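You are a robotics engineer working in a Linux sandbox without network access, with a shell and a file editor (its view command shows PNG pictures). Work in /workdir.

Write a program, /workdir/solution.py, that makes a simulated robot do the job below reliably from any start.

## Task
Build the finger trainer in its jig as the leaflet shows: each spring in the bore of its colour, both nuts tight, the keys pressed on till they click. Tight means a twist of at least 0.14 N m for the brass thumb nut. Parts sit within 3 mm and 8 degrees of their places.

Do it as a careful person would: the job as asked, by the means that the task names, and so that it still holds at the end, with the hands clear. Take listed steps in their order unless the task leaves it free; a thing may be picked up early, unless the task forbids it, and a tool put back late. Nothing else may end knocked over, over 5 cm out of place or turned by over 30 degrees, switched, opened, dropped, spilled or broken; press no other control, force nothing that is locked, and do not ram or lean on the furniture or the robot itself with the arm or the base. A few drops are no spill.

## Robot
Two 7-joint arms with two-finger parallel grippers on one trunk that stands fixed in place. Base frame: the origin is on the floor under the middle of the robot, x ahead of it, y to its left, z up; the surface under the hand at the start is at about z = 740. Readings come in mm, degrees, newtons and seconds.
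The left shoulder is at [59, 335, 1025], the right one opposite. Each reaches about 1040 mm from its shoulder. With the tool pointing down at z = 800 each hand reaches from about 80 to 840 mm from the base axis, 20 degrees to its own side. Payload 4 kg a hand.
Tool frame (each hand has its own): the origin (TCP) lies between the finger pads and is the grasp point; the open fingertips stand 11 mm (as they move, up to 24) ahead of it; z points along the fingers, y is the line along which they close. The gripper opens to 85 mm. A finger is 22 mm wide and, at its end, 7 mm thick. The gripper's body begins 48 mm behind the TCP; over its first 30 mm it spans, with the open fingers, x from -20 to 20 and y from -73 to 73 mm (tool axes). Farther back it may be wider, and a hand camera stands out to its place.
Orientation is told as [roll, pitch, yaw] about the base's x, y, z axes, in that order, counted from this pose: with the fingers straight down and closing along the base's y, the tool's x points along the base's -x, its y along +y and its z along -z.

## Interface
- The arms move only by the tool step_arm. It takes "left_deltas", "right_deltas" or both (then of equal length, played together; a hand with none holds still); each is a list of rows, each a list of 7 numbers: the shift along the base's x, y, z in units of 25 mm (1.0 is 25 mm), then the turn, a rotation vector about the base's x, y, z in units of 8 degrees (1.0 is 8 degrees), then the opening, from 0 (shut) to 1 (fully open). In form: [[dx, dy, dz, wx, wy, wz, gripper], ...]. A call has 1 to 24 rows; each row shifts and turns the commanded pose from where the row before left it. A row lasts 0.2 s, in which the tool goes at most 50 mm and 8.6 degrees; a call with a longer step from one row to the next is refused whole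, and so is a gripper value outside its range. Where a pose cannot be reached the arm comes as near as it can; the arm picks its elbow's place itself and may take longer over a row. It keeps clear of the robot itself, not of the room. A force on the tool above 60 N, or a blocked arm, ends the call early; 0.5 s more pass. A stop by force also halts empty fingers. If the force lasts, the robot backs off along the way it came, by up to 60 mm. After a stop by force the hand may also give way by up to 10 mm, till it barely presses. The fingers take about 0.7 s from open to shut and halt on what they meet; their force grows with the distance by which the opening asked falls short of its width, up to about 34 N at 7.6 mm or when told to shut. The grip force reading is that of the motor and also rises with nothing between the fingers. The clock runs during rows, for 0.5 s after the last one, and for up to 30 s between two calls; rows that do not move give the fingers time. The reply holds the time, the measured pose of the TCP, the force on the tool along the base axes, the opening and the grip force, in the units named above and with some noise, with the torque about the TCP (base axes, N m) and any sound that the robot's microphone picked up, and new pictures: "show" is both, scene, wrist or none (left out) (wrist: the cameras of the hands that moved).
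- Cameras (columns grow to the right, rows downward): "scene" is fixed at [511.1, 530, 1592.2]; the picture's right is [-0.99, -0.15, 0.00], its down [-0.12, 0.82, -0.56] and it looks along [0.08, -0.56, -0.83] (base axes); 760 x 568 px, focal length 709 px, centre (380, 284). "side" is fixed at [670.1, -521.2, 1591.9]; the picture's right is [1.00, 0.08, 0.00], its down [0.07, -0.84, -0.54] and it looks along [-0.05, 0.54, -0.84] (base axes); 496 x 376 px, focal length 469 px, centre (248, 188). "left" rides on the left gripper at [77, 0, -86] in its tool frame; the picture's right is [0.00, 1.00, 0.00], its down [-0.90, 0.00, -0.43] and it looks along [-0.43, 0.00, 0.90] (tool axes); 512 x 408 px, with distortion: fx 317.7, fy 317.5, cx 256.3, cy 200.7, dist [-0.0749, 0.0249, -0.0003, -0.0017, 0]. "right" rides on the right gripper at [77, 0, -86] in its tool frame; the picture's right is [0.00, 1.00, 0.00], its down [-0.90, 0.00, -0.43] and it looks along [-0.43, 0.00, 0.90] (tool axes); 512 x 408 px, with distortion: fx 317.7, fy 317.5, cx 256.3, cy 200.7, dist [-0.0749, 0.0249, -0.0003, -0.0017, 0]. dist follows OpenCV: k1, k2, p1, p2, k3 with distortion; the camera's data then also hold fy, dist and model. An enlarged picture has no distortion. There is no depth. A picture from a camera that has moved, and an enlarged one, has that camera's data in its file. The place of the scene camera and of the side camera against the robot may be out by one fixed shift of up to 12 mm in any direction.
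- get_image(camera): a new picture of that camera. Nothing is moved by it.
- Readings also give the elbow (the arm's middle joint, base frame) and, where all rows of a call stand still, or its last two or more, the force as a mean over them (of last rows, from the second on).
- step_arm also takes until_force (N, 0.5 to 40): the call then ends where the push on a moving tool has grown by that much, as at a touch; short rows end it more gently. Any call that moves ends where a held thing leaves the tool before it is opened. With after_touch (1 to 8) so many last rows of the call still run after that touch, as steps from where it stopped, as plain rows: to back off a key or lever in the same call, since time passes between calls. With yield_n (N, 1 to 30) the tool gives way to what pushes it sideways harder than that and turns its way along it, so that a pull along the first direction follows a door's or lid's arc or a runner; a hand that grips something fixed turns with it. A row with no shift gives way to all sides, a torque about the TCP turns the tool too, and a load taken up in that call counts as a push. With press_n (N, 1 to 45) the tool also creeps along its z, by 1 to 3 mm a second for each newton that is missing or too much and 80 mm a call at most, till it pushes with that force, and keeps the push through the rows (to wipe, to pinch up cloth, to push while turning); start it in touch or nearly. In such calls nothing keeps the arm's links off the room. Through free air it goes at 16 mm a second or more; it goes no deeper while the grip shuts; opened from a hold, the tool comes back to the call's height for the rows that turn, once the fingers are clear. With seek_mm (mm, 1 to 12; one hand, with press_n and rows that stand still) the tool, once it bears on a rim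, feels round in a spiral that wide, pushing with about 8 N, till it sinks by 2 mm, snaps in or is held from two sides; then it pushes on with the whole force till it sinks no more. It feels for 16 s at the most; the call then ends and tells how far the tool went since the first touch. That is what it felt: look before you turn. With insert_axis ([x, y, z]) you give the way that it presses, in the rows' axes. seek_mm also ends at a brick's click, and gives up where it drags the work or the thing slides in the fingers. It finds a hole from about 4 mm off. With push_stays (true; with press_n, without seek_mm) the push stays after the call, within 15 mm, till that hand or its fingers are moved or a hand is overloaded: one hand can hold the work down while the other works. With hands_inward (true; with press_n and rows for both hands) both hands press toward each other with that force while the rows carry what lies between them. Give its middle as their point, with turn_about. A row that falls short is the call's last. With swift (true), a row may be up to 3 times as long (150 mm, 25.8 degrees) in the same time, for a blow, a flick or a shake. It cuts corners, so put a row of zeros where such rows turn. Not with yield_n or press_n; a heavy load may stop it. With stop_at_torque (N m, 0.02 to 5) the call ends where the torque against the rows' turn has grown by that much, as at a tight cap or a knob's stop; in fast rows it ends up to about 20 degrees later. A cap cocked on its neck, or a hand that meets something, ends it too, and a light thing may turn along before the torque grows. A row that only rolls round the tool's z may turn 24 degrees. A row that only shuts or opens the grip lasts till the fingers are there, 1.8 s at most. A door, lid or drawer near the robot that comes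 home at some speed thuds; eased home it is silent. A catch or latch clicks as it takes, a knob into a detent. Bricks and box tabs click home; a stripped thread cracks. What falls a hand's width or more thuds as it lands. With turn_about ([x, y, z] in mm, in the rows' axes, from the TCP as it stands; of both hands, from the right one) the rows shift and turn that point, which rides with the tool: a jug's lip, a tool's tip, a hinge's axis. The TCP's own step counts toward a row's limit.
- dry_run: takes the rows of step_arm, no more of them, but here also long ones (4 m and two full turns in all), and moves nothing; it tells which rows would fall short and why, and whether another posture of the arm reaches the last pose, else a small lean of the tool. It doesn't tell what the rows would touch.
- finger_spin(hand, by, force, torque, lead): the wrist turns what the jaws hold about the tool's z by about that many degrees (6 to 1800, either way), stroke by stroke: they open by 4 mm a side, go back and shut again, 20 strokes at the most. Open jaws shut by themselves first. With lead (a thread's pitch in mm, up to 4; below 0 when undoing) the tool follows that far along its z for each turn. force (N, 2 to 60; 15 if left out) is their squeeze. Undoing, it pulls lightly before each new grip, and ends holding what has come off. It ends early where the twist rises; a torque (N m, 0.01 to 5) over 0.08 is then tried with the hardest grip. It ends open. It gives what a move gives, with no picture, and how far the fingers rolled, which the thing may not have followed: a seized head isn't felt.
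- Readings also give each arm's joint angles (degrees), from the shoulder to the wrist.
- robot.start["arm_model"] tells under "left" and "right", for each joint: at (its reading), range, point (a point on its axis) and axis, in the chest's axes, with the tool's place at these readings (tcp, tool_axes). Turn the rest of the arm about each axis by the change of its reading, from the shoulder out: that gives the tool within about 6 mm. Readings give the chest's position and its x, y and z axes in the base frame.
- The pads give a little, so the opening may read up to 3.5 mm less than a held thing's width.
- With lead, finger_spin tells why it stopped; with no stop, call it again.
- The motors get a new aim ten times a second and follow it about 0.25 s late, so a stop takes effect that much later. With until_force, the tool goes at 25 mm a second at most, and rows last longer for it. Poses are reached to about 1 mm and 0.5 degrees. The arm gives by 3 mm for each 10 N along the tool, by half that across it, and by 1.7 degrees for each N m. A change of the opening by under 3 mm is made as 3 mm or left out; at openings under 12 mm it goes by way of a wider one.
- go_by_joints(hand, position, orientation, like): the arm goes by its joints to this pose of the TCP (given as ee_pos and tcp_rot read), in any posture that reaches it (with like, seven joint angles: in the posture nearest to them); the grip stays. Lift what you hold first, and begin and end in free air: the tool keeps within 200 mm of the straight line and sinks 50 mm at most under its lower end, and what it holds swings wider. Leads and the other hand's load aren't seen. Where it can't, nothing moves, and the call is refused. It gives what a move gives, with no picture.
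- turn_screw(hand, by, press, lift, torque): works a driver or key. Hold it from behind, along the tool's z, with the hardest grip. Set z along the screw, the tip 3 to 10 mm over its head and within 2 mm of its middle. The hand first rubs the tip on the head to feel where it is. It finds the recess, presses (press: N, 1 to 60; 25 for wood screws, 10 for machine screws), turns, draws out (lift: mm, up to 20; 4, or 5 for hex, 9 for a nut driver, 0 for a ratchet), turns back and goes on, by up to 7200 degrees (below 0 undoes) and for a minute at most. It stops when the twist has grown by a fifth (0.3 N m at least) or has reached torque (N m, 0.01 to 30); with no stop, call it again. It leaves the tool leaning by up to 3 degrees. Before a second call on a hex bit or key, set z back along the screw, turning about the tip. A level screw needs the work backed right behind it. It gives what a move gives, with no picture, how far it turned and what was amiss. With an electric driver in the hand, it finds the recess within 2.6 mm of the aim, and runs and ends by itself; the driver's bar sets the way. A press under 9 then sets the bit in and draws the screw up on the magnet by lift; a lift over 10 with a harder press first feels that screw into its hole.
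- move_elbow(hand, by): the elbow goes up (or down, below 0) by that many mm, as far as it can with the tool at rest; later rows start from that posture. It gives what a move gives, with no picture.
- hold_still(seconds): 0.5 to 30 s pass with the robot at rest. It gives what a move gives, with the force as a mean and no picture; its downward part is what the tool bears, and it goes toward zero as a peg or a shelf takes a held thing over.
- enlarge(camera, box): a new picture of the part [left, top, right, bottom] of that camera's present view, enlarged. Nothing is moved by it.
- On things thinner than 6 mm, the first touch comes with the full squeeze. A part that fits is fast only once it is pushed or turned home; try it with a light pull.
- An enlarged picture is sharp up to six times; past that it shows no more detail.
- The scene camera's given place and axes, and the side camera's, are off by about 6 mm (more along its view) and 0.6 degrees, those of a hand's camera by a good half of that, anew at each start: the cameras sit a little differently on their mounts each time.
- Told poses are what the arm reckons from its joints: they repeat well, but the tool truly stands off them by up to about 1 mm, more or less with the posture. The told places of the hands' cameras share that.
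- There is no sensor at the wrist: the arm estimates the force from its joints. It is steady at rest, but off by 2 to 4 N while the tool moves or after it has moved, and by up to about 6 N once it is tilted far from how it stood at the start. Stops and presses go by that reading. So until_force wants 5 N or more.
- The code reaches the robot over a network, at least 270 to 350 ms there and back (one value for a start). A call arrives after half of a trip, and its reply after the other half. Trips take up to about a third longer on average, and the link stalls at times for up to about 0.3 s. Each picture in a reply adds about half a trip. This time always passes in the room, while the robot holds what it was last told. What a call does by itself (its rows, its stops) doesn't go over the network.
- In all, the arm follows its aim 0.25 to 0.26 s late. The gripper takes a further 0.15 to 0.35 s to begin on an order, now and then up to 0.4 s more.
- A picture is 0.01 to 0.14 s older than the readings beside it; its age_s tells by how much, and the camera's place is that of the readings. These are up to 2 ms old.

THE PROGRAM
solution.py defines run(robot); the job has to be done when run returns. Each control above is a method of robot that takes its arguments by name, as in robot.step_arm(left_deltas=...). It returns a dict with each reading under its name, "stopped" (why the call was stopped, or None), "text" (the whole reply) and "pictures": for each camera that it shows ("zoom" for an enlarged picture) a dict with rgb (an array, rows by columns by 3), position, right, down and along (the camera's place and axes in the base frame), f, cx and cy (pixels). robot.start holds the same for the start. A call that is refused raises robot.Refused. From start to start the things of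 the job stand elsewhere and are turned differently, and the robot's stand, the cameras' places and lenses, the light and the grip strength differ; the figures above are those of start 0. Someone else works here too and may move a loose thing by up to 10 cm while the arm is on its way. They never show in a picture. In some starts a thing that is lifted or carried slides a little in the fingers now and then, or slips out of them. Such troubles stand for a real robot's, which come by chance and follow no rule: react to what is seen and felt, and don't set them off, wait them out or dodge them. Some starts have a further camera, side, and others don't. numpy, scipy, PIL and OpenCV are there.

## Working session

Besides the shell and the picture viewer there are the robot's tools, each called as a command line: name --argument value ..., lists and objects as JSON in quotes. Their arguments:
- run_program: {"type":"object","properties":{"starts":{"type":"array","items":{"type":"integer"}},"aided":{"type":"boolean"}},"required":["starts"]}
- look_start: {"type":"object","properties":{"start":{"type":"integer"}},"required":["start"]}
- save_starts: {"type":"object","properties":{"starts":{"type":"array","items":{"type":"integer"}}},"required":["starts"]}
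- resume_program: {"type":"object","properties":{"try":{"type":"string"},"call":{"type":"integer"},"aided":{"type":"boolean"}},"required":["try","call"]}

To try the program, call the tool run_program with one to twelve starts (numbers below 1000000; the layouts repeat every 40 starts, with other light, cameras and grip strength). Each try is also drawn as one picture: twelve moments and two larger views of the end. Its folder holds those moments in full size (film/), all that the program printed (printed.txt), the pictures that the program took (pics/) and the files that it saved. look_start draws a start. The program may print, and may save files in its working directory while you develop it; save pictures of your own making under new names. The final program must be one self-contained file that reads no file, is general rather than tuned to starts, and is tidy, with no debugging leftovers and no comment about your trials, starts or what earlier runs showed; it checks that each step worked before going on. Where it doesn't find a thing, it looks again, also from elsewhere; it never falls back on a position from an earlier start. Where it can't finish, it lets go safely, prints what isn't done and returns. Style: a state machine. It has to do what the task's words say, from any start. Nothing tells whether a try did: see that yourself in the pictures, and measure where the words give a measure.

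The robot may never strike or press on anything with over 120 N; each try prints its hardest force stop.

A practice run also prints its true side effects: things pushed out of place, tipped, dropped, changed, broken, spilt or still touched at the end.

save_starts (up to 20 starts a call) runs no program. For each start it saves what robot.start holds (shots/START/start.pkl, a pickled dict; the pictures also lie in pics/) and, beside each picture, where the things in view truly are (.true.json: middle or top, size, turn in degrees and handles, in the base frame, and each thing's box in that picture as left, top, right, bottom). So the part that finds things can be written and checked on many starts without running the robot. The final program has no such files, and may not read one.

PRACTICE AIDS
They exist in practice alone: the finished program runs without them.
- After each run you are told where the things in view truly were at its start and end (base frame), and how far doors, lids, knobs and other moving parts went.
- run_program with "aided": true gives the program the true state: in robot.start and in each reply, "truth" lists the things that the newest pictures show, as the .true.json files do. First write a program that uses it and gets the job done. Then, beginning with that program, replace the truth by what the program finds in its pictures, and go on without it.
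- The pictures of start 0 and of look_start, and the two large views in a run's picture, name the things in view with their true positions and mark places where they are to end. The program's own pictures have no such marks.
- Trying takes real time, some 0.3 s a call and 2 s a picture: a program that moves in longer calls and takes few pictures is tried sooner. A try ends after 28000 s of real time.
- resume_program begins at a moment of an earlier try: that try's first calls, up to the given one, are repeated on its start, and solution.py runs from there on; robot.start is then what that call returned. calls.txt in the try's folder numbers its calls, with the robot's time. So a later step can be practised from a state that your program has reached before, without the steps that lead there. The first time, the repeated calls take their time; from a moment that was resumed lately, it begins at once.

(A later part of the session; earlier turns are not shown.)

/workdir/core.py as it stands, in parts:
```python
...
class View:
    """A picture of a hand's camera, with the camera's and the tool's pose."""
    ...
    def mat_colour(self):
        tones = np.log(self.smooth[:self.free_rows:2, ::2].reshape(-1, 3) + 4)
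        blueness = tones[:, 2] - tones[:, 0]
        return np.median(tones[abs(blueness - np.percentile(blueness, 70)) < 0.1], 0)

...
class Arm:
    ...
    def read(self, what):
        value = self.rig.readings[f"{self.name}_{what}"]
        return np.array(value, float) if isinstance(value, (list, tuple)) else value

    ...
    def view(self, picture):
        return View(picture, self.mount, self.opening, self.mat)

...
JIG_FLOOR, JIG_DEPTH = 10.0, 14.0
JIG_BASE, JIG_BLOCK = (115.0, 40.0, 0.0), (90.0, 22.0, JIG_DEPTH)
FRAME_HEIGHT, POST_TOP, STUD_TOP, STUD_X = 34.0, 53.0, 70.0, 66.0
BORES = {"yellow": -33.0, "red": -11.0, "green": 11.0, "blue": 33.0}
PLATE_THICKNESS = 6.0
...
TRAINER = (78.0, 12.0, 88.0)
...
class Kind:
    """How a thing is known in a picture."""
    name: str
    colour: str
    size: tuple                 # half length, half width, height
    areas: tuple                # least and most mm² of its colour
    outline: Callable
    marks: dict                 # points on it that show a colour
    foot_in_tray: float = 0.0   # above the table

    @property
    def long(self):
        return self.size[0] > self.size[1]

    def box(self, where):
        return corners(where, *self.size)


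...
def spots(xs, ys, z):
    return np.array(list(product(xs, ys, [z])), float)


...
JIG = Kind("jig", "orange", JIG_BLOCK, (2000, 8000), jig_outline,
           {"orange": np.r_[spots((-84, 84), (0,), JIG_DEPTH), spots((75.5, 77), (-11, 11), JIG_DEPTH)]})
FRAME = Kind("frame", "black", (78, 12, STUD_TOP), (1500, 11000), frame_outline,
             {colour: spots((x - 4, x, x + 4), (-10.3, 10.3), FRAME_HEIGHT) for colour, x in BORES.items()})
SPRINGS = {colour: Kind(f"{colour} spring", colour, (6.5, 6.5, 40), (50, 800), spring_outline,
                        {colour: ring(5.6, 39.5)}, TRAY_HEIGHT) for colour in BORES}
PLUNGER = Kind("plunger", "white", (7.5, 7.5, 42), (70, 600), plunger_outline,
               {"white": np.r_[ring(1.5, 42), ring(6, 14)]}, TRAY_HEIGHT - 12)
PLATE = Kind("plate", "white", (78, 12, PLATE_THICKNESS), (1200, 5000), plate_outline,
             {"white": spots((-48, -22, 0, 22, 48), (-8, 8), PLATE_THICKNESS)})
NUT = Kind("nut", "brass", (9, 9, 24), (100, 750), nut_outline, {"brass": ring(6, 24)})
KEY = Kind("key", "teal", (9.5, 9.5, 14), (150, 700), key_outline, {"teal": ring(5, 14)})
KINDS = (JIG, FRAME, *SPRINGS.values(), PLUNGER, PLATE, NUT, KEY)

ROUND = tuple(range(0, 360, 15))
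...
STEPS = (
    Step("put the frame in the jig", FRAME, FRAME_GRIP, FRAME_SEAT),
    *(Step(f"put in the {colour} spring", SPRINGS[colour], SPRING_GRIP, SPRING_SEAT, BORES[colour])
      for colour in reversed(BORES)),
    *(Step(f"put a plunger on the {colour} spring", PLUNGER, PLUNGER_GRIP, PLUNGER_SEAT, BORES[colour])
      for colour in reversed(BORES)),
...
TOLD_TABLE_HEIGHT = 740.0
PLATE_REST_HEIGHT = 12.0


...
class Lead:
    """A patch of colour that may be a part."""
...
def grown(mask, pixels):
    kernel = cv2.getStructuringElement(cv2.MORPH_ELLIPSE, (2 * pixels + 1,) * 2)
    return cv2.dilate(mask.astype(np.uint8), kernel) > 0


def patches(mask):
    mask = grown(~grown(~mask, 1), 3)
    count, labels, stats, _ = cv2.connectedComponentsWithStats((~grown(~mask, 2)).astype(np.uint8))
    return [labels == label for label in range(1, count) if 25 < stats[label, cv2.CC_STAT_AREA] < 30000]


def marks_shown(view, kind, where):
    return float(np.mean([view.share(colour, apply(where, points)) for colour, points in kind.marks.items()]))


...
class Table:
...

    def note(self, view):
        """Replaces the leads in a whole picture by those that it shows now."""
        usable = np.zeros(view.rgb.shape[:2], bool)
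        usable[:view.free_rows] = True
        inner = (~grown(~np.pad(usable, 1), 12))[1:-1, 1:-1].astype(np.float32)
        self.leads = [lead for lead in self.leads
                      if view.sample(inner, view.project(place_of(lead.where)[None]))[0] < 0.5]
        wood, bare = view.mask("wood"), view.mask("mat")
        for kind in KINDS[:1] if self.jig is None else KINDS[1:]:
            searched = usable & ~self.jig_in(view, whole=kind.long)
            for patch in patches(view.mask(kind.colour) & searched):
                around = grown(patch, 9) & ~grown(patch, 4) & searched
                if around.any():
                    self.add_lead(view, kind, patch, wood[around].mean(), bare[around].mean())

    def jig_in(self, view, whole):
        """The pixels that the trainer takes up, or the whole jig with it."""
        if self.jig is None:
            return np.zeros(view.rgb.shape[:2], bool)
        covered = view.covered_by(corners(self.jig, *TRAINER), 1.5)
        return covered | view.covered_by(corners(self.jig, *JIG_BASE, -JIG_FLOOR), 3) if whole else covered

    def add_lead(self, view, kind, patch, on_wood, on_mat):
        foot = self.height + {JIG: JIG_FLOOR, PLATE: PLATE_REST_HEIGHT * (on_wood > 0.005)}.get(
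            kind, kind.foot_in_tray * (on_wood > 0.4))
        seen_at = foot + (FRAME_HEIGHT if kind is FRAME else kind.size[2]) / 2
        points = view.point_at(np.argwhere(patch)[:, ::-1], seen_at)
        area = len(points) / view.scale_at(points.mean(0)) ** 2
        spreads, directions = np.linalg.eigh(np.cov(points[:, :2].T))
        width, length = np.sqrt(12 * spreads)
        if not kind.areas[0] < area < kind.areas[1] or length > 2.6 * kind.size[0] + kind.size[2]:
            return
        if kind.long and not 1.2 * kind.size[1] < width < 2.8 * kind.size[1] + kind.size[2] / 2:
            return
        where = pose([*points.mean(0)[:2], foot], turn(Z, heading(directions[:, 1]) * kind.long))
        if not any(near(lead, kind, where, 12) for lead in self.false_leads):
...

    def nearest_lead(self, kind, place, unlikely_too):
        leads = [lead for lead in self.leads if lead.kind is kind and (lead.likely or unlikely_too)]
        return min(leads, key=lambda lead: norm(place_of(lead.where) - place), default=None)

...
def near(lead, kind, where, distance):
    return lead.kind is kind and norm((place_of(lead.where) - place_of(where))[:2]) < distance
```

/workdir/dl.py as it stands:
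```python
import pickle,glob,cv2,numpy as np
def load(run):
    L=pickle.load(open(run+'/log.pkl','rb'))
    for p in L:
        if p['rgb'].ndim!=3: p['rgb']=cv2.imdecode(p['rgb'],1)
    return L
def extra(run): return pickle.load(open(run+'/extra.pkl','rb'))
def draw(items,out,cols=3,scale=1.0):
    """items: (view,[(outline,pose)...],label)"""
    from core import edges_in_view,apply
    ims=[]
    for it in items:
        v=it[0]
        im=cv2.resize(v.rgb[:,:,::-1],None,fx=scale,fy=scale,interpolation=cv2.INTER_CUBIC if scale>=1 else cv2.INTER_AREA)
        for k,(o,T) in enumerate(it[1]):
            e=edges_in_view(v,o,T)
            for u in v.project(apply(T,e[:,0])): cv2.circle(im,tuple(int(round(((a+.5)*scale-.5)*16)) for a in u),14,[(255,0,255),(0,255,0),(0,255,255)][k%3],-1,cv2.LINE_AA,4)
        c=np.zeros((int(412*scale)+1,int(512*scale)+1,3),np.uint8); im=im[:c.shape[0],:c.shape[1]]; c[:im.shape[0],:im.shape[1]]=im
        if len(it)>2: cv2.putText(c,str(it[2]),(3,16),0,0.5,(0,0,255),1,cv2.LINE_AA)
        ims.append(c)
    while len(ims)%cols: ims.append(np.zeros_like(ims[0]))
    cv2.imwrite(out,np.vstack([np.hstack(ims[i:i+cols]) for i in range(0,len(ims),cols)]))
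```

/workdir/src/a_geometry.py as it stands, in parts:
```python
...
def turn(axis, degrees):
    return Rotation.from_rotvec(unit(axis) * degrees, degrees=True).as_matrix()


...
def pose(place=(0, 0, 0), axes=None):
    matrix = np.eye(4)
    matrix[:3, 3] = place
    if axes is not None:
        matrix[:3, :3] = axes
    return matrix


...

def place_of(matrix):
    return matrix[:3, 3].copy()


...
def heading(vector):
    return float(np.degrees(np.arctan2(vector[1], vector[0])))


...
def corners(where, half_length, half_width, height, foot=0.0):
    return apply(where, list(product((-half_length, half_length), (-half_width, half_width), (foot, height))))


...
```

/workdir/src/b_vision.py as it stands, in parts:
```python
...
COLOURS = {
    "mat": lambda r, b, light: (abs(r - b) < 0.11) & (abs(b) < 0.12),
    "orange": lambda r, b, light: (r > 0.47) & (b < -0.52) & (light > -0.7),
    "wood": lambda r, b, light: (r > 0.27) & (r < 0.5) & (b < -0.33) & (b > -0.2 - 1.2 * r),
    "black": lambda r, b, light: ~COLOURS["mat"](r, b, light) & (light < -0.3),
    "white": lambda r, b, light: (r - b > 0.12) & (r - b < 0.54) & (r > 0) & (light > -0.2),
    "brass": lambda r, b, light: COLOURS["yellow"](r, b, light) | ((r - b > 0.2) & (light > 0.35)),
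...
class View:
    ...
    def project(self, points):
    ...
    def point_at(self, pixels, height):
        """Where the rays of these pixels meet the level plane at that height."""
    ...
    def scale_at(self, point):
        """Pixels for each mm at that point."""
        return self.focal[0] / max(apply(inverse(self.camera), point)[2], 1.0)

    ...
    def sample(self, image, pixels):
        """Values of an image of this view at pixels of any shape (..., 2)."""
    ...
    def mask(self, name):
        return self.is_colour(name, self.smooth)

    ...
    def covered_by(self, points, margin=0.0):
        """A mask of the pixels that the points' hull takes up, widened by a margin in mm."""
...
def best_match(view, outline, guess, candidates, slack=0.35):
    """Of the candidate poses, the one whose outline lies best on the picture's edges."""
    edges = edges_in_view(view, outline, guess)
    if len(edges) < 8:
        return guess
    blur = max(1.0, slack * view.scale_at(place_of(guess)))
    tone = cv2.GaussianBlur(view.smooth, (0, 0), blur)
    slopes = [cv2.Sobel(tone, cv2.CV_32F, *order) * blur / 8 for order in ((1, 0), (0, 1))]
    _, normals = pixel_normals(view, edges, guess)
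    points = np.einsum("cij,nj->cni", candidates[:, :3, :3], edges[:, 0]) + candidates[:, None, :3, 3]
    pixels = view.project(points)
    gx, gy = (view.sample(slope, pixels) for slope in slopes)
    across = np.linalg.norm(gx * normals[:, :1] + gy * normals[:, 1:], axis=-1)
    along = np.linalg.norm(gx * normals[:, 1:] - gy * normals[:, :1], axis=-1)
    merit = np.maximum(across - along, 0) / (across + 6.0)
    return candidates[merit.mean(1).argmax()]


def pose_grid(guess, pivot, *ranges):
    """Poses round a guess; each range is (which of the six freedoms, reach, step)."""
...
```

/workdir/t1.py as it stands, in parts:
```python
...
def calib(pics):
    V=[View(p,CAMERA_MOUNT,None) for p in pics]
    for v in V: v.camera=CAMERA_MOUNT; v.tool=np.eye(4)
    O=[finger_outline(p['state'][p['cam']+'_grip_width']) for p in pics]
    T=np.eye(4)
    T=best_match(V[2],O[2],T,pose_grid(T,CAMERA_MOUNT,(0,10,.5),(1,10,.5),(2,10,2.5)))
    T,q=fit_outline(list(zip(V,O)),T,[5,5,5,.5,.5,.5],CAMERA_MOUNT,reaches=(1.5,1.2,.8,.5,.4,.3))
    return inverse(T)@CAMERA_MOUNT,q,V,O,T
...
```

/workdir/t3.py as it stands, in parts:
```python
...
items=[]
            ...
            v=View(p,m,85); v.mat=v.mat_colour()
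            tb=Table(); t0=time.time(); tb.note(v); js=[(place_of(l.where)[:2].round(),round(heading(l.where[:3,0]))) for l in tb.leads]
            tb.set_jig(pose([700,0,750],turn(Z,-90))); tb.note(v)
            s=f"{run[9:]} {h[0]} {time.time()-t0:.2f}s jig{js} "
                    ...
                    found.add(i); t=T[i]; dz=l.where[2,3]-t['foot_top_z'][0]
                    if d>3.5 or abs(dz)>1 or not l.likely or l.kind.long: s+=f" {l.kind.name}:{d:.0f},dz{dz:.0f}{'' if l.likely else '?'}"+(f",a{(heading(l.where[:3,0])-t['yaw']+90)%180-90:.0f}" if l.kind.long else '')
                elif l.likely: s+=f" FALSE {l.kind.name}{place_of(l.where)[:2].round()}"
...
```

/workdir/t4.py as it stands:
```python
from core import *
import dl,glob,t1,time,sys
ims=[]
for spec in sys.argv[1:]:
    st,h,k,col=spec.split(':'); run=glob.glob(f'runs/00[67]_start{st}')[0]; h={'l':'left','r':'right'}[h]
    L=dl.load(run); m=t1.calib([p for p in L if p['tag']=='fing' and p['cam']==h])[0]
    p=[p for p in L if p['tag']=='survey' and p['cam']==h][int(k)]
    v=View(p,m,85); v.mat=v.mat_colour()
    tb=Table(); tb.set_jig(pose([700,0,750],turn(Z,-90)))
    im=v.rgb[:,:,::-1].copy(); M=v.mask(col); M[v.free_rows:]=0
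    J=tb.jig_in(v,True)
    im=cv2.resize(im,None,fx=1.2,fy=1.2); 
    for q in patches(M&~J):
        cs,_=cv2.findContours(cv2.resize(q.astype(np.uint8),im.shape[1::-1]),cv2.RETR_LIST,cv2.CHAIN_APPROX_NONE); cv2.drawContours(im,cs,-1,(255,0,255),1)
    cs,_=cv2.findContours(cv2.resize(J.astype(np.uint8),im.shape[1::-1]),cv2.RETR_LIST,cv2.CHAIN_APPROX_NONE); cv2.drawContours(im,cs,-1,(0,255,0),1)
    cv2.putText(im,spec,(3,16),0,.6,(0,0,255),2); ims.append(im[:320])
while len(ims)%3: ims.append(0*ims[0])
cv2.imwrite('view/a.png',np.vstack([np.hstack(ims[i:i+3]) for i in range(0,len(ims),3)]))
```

View /workdir/view/a.png

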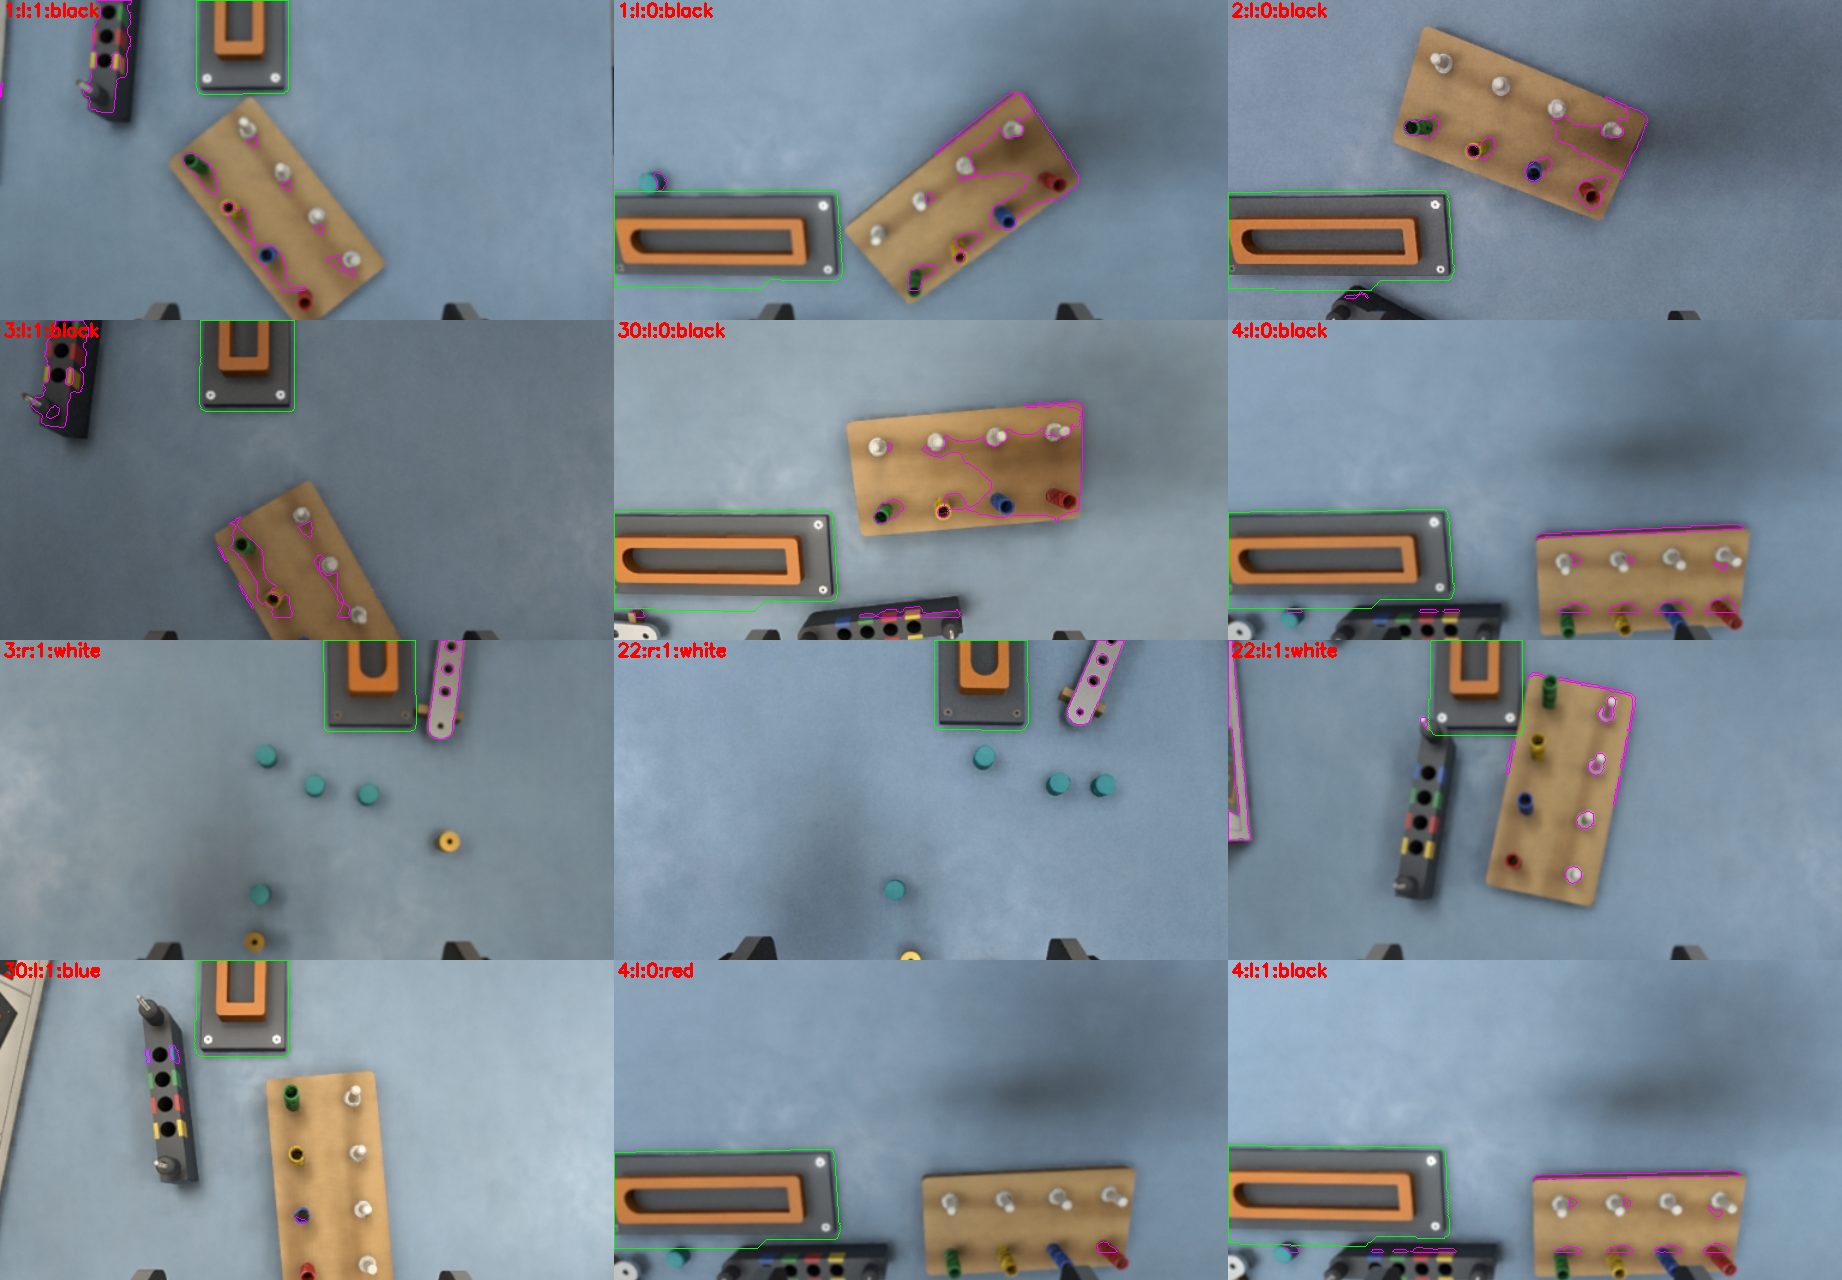

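```bash
cd /workdir && python3 - <<'EOF'
p='src/e_parts.py'; s=open(p).read()
s=s.replace('''FRAME = Kind("frame", "black", (78, 12, STUD_TOP), (1500, 11000), frame_outline,''','''FRAME = Kind("frame", "red", (78, 12, STUD_TOP), (15, 800), frame_outline,''')
s=s.replace("(6.5, 6.5, 40), (50, 800)","(6.5, 6.5, 40), (25, 800)")
a=s.index('def patches(mask):'); b=s.index('def marks_shown')
s=s[:a]+'''def patches(mask, thinnest):
    """The mask's patches, with small gaps closed and thin lines left out."""
    solid = grown(~grown(~grown(mask, 2), 2 + thinnest), thinnest)
    count, labels, stats, _ = cv2.connectedComponentsWithStats(solid.astype(np.uint8))
    return [labels == label for label in range(1, count) if 15 < stats[label, cv2.CC_STAT_AREA] < 30000]


def frame_by_labels(view, red_label):
    """The pose at which the frame's row of labels fits round a red patch, or None."""
    around = pose_grid(red_label @ pose(-BORES["red"] * X), red_label, (0, 14, 2), (1, 14, 2), (5, 180, 5))
    shown = []
    for colour, points in FRAME.marks.items():
        tint = cv2.GaussianBlur(grown(view.mask(colour), 1).astype(np.float32), (0, 0), 1.5, borderType=0)
        shown.append(view.sample(tint, view.project(apply_each(around, points))).mean(1))
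    merit = np.sort(shown, 0)[:-1].mean(0)
    return around[merit.argmax()] if merit.max() > 0.2 else None


'''+s[b:]
a=s.index('        wood, bare = view.mask'); b=s.index('    def nearest_lead')
s=s[:a]+'''        wood, bare = view.mask("wood"), view.mask("mat")
        if self.jig is not None:
            usable &= ~view.covered_by(corners(self.jig, *TRAINER), 1.5)
            bare &= ~view.covered_by(corners(self.jig, *JIG_BASE, -JIG_FLOOR), 3)
        for kind in wanted:
            for patch in patches(view.mask(kind.colour) & usable, 1 + (kind.colour == "white")):
                around = grown(patch, 9) & ~grown(patch, 4) & usable
                where = self.guess_pose(view, kind, patch, wood[around].sum() > 0.4 * around.sum())
                if where is not None and not any(near(lead, kind, where, 12) for lead in self.false_leads):
                    likely = kind.long or (wood | bare)[around].sum() > 0.6 * around.sum()
                    self.leads = [lead for lead in self.leads if not near(lead, kind, where, 12 + kind.size[0] / 2)]
                    self.leads.append(Lead(kind, where, likely))

    def guess_pose(self, view, kind, patch, in_tray):
        """Where a part stands that shows as this patch; None if its size is not the part's."""
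        foot = self.height + kind.raised * (kind.long or in_tray)
        points = view.point_at(np.argwhere(patch)[:, ::-1], foot + kind.size[2] / 2)
        area = len(points) / view.scale_at(points.mean(0)) ** 2
        spreads, directions = np.linalg.eigh(np.cov(points[:, :2].T))
        width, length = np.sqrt(12 * np.abs(spreads))
        where = pose([*points.mean(0)[:2], foot], turn(Z, heading(directions[:, 1]) * kind.long))
        if not kind.areas[0] < area < kind.areas[1] or length > 2.6 * kind.size[0] + kind.size[2]:
            return None
        if kind is FRAME:
            return frame_by_labels(view, where)
        return None if kind.long and not 1.2 < width / kind.size[1] < 3.4 else where

'''+s[b:]
s=s.replace("def note(self, view):","def note(self, view, wanted):")
s=s.replace("foot_in_tray: float = 0.0   # above the table","raised: float = 0.0         # how far its tray or its rest holds it over the table")
s=s.replace("spots((75.5, 77), (-11, 11), JIG_DEPTH)]})","spots((75.5, 77), (-11, 11), JIG_DEPTH)]}, JIG_FLOOR)")
s=s.replace("(-8, 8), PLATE_THICKNESS)})","(-8, 8), PLATE_THICKNESS)}, 12.0)")
s=s.replace("PLATE_REST_HEIGHT = 12.0\n","")
s=s.replace("KINDS = (JIG, FRAME, *SPRINGS.values(), PLUNGER, PLATE, NUT, KEY)\n","")
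open(p,'w').write(s)
p='src/a_geometry.py'; s=open(p).read()
s=s.replace('''def place_of(matrix):''','''def apply_each(matrices, points):
    return np.einsum("cij,nj->cni", matrices[:, :3, :3], points) + matrices[:, None, :3, 3]


def place_of(matrix):''')
open(p,'w').write(s)
p='src/b_vision.py'; s=open(p).read()
s=s.replace('''    points = np.einsum("cij,nj->cni", candidates[:, :3, :3], edges[:, 0]) + candidates[:, None, :3, 3]
    pixels = view.project(points)
''','''    pixels = view.project(apply_each(candidates, edges[:, 0]))
''')
s=s.replace('''    "black": lambda r, b, light: ~COLOURS["mat"](r, b, light) & (light < -0.3),\n''','')
open(p,'w').write(s)
p='t3.py'; s=open(p).read()
s=s.replace("t0=time.time(); tb.note(v)","t0=time.time(); tb.note(v,[JIG])").replace("turn(Z,-90))); tb.note(v)","turn(Z,-90))); tb.note(v,{s.kind for s in STEPS})").replace("+90)%180-90","+180)%360-180")
open(p,'w').write(s)
EOF
cat src/[a-e]_*.py > core.py && python3 t3.py | sed 's/array//g'
```

```text
start1 l 0.17s jig[(([700.,  -4.]), 90)]  FALSE nut[713. 235.] f f 9
start1 l 0.28s jig[]  frame:2,dz0,a-2 f f f FALSE nut[710. 230.] FALSE plunger[924.  57.] FALSE plunger[349.  57.] f f f f f f 8
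start1 r 0.05s jig[(([700.,  -1.]), 90)]  FALSE yellow spring[ 534. -238.] 4
start1 r 0.06s jig[]  FALSE plate[ 920. -139.] plate:2,dz0,a180 FALSE yellow spring[ 535. -237.] 6
start2 l 0.18s jig[(([699.,  -4.]), 90)]  FALSE nut[618. 149.] f f 8
start2 l 0.39s jig[]  frame:3,dz0,a-1 f f f FALSE nut[614. 144.] f f f f f f f MISSED white plunger 8
start2 r 0.06s jig[(([702.,  -2.]), 89)]  nut:5,dz0 FALSE yellow spring[ 571. -192.] FALSE yellow spring[ 730. -306.] 6
start2 r 0.06s jig[]  plate:5,dz0,a180 FALSE yellow spring[ 571. -191.] 6
start22 l 0.28s jig[(([699.,  -5.]), 90)]  frame:2,dz0,a-2 f FALSE nut[645. 139.] f f f f f f f 9
start22 l 0.39s jig[]  frame:2,dz0,a-2 f f FALSE nut[641. 134.] f f f plunger:6,dz0 f f FALSE plate[930. 142.] f f f f 9
start22 r 0.05s jig[(([700.,  -0.]), 90)]  nut:4,dz0 nut:4,dz0 FALSE yellow spring[ 634. -335.] FALSE yellow spring[ 707. -352.] 4
start22 r 0.05s jig[]  FALSE plate[804. -77.] 4
start26 l 0.17s jig[(([699.,  -2.]), 91)]  red spring:4,dz0 FALSE nut[720. 272.] f 9
start26 l 0.28s jig[]  frame:2,dz0,a2 f f f FALSE nut[717. 267.] f f FALSE plunger[348.  45.] f f f f f f 5
start26 r 0.05s jig[(([701.,   1.]), 90)]  nut:4,dz0 nut:4,dz0 FALSE yellow spring[ 685. -332.] FALSE yellow spring[ 731. -337.] 6
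start26 r 0.06s jig[]  FALSE plunger[ 927. -283.] plate:1,dz0,a180 5
start3 l 0.18s jig[(([701.,  -3.]), 90)]  FALSE nut[678. 297.] f f MISSED white plunger 7
start3 l 0.28s jig[]  frame:1,dz0,a-2 f f f FALSE nut[674. 292.] f f f f f f 6
start3 r 0.06s jig[(([700.,  -1.]), 90)]  FALSE yellow spring[ 591. -317.] 5
start3 r 0.06s jig[]  FALSE plate[770. -86.] FALSE yellow spring[ 767. -228.] MISSED silver guide plate 5
start30 l 0.28s jig[(([699.,  -2.]), 91)]  frame:2,dz0,a3 FALSE red spring[753. 172.] FALSE nut[652. 221.] FALSE nut[755. 194.] plunger:4,dz0 f f FALSE yellow spring[751. 194.] 9
start30 l 0.28s jig[]  frame:1,dz0,a1 f f f FALSE nut[648. 215.] f f blue spring:4,dz0 f FALSE plate[913. 107.] f f f f 7
start30 r 0.06s jig[(([701.,  -2.]), 90)]  FALSE plunger[ 613. -282.] FALSE yellow spring[ 590. -194.] 5
start30 r 0.07s jig[]  plate:2,dz0,a-179 FALSE yellow spring[ 590. -194.] FALSE yellow spring[ 613. -280.] 7
start33 l 0.29s jig[(([700.,  -2.]), 90)]  frame:1,dz0,a-1 f FALSE nut[586. 169.] f f f f f f 9
start33 l 0.42s jig[]  frame:1,dz0,a0 f f FALSE nut[581. 164.] f f FALSE plunger[833.  38.] f f f f f f MISSED white plunger 8
start33 r 0.06s jig[(([702.,  -0.]), 90)]  nut:4,dz0 nut:4,dz0 FALSE yellow spring[ 699. -293.] FALSE yellow spring[ 728. -354.] 5
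start33 r 0.07s jig[]  FALSE plunger[ 700. -293.] FALSE plate[830. -74.] FALSE plate[ 896. -127.] 5
start4 l 0.18s jig[(([699.,  -3.]), 90)]  red spring:10,dz0 blue spring:11,dz0 f f yellow spring:13,dz0 7
start4 l 0.18s jig[(([699.,   1.]), 91)]  FALSE frame[751. 365.] red spring:15,dz0 FALSE blue spring[755.  50.] f yellow spring:14,dz0 key:5,dz0 7
start4 r 0.05s jig[(([701.,   1.]), 90)]  nut:4,dz0 FALSE yellow spring[ 645. -337.] FALSE yellow spring[ 715. -311.] 5
start4 r 0.06s jig[]  plate:4,dz0,a179 key:4,dz0 5
```

```bash
cd /workdir && sed -i 's/J=tb.jig_in(v,True)/J=v.covered_by(corners(tb.jig,*TRAINER),1.5)/; s/patches(M&~J)/patches(M\&~J,1+(col=="white"))/' t4.py && python3 t4.py 2:l:1:white 3:l:0:white 33:l:1:white 26:l:0:white 4:l:0:white 30:l:0:white && python3 - <<'EOF'
import sys; sys.path.insert(0,'/workdir')
from core import *
import dl,glob,t1
for st,k in ((2,1),(3,0),(33,1),(30,0)):
    run=glob.glob(f'runs/00[67]_start{st}')[0]; L=dl.load(run); T=dl.extra(run)['truth']
    m=t1.calib([p for p in L if p['tag']=='fing' and p['cam']=='left'])[0]
    p=[p for p in L if p['tag']=='survey' and p['cam']=='left'][k]; v=View(p,m,85); v.mat=v.mat_colour()
    for t in T:
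        if 'plunger' in t['name']:
            P=np.array(t['centre'])+np.array([[0,0,21],[0,0,8],[3,0,-7],[-3,0,-7],[0,15,-9]])
            a=np.log(v.sample(v.smooth,v.project(P))+4)-v.mat
            print(st,[tuple(np.round([x[0]-x[1],x[2]-x[1],x[1]],2).tolist()) for x in a])
EOF
```

```text
2 [(0.15000000596046448, -0.15000000596046448, 0.3499999940395355), (0.17000000178813934, -0.1599999964237213, 0.27000001072883606), (0.18000000715255737, -0.18000000715255737, 0.15000000596046448), (0.1599999964237213, -0.15000000596046448, 0.3199999928474426), (0.3400000035762787, -0.44999998807907104, -0.09000000357627869)]
2 [(0.1599999964237213, -0.1599999964237213, 0.36000001430511475), (0.17000000178813934, -0.1599999964237213, 0.23000000417232513), (0.1899999976158142, -0.18000000715255737, -0.0), (0.17000000178813934, -0.1599999964237213, 0.1899999976158142), (0.3400000035762787, -0.44999998807907104, -0.07999999821186066)]
2 [(0.17000000178813934, -0.1599999964237213, 0.36000001430511475), (0.1899999976158142, -0.1899999976158142, 0.05000000074505806), (0.1899999976158142, -0.1899999976158142, -0.009999999776482582), (0.25999999046325684, -0.28999999165534973, -0.44999998807907104), (0.3400000035762787, -0.4399999976158142, -0.10999999940395355)]
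2 [(0.1599999964237213, -0.1599999964237213, 0.36000001430511475), (0.23999999463558197, -0.25, -0.2199999988079071), (0.1899999976158142, -0.18000000715255737, -0.029999999329447746), (0.25999999046325684, -0.28999999165534973, -0.4300000071525574), (0.3499999940395355, -0.46000000834465027, -0.14000000059604645)]
3 [(0.18000000715255737, -0.18000000715255737, 0.1899999976158142), (0.20000000298023224, -0.20999999344348907, -0.25999999046325684), (0.1899999976158142, -0.20000000298023224, -0.3199999928474426), (0.18000000715255737, -0.1899999976158142, -0.15000000596046448), (0.18000000715255737, -0.1899999976158142, 0.12999999523162842)]
3 [(0.20000000298023224, -0.20999999344348907, 0.03999999910593033), (0.1899999976158142, -0.20000000298023224, -0.11999999731779099), (0.20000000298023224, -0.20999999344348907, -0.41999998688697815), (0.18000000715255737, -0.1899999976158142, -0.07999999821186066), (0.2800000011920929, -0.33000001311302185, -0.3100000023841858)]
3 [(0.20000000298023224, -0.20999999344348907, 0.12999999523162842), (0.1899999976158142, -0.20000000298023224, 0.05000000074505806), (0.20000000298023224, -0.20999999344348907, -0.1899999976158142), (0.18000000715255737, -0.1899999976158142, 0.03999999910593033), (0.4399999976158142, -0.6000000238418579, -0.6299999952316284)]
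3 [(0.1599999964237213, -0.1599999964237213, 0.4099999964237213), (0.1599999964237213, -0.17000000178813934, 0.2800000011920929), (0.1599999964237213, -0.1599999964237213, 0.28999999165534973), (0.17000000178813934, -0.18000000715255737, 0.11999999731779099), (0.38999998569488525, -0.5, -0.3400000035762787)]
33 [(0.17000000178813934, -0.1599999964237213, 0.3199999928474426), (0.18000000715255737, -0.17000000178813934, 0.14000000059604645), (0.1899999976158142, -0.18000000715255737, 0.0), (0.1899999976158142, -0.18000000715255737, 0.10000000149011612), (0.3499999940395355, -0.46000000834465027, -0.09000000357627869)]
33 [(0.17000000178813934, -0.17000000178813934, 0.38999998569488525), (0.17000000178813934, -0.1599999964237213, 0.20000000298023224), (0.1899999976158142, -0.18000000715255737, -0.029999999329447746), (0.1899999976158142, -0.18000000715255737, 0.07999999821186066), (0.3499999940395355, -0.46000000834465027, -0.09000000357627869)]
33 [(0.1899999976158142, -0.18000000715255737, 0.25999999046325684), (0.2199999988079071, -0.2199999988079071, -0.05000000074505806), (0.1899999976158142, -0.1899999976158142, -0.03999999910593033), (0.25999999046325684, -0.30000001192092896, -0.3400000035762787), (0.3499999940395355, -0.46000000834465027, -0.10000000149011612)]
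33 [(0.18000000715255737, -0.17000000178813934, 0.3799999952316284), (0.25999999046325684, -0.28999999165534973, -0.2800000011920929), (0.18000000715255737, -0.1899999976158142, -0.009999999776482582), (0.2800000011920929, -0.3199999928474426, -0.4699999988079071), (0.36000001430511475, -0.44999998807907104, -0.10999999940395355)]
30 [(0.1599999964237213, -0.18000000715255737, 0.10999999940395355), (0.20000000298023224, -0.20999999344348907, -0.1899999976158142), (0.18000000715255737, -0.1899999976158142, -0.18000000715255737), (0.20000000298023224, -0.20999999344348907, -0.25), (0.2800000011920929, -0.3199999928474426, -0.25999999046325684)]
30 [(0.15000000596046448, -0.1599999964237213, 0.28999999165534973), (0.15000000596046448, -0.1599999964237213, 0.18000000715255737), (0.17000000178813934, -0.1899999976158142, -0.10999999940395355), (0.17000000178813934, -0.1899999976158142, -0.009999999776482582), (0.4000000059604645, -0.5400000214576721, -0.46000000834465027)]
30 [(0.14000000059604645, -0.14000000059604645, 0.3400000035762787), (0.14000000059604645, -0.14000000059604645, 0.3400000035762787), (0.15000000596046448, -0.1599999964237213, 0.1599999964237213), (0.14000000059604645, -0.14000000059604645, 0.3100000023841858), (0.3799999952316284, -0.5, -0.3499999940395355)]
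30 [(0.12999999523162842, -0.12999999523162842, 0.3799999952316284), (0.14000000059604645, -0.14000000059604645, 0.3499999940395355), (0.15000000596046448, -0.1599999964237213, 0.1899999976158142), (0.15000000596046448, -0.1599999964237213, 0.2199999988079071), (0.3499999940395355, -0.44999998807907104, -0.23000000417232513)]
```

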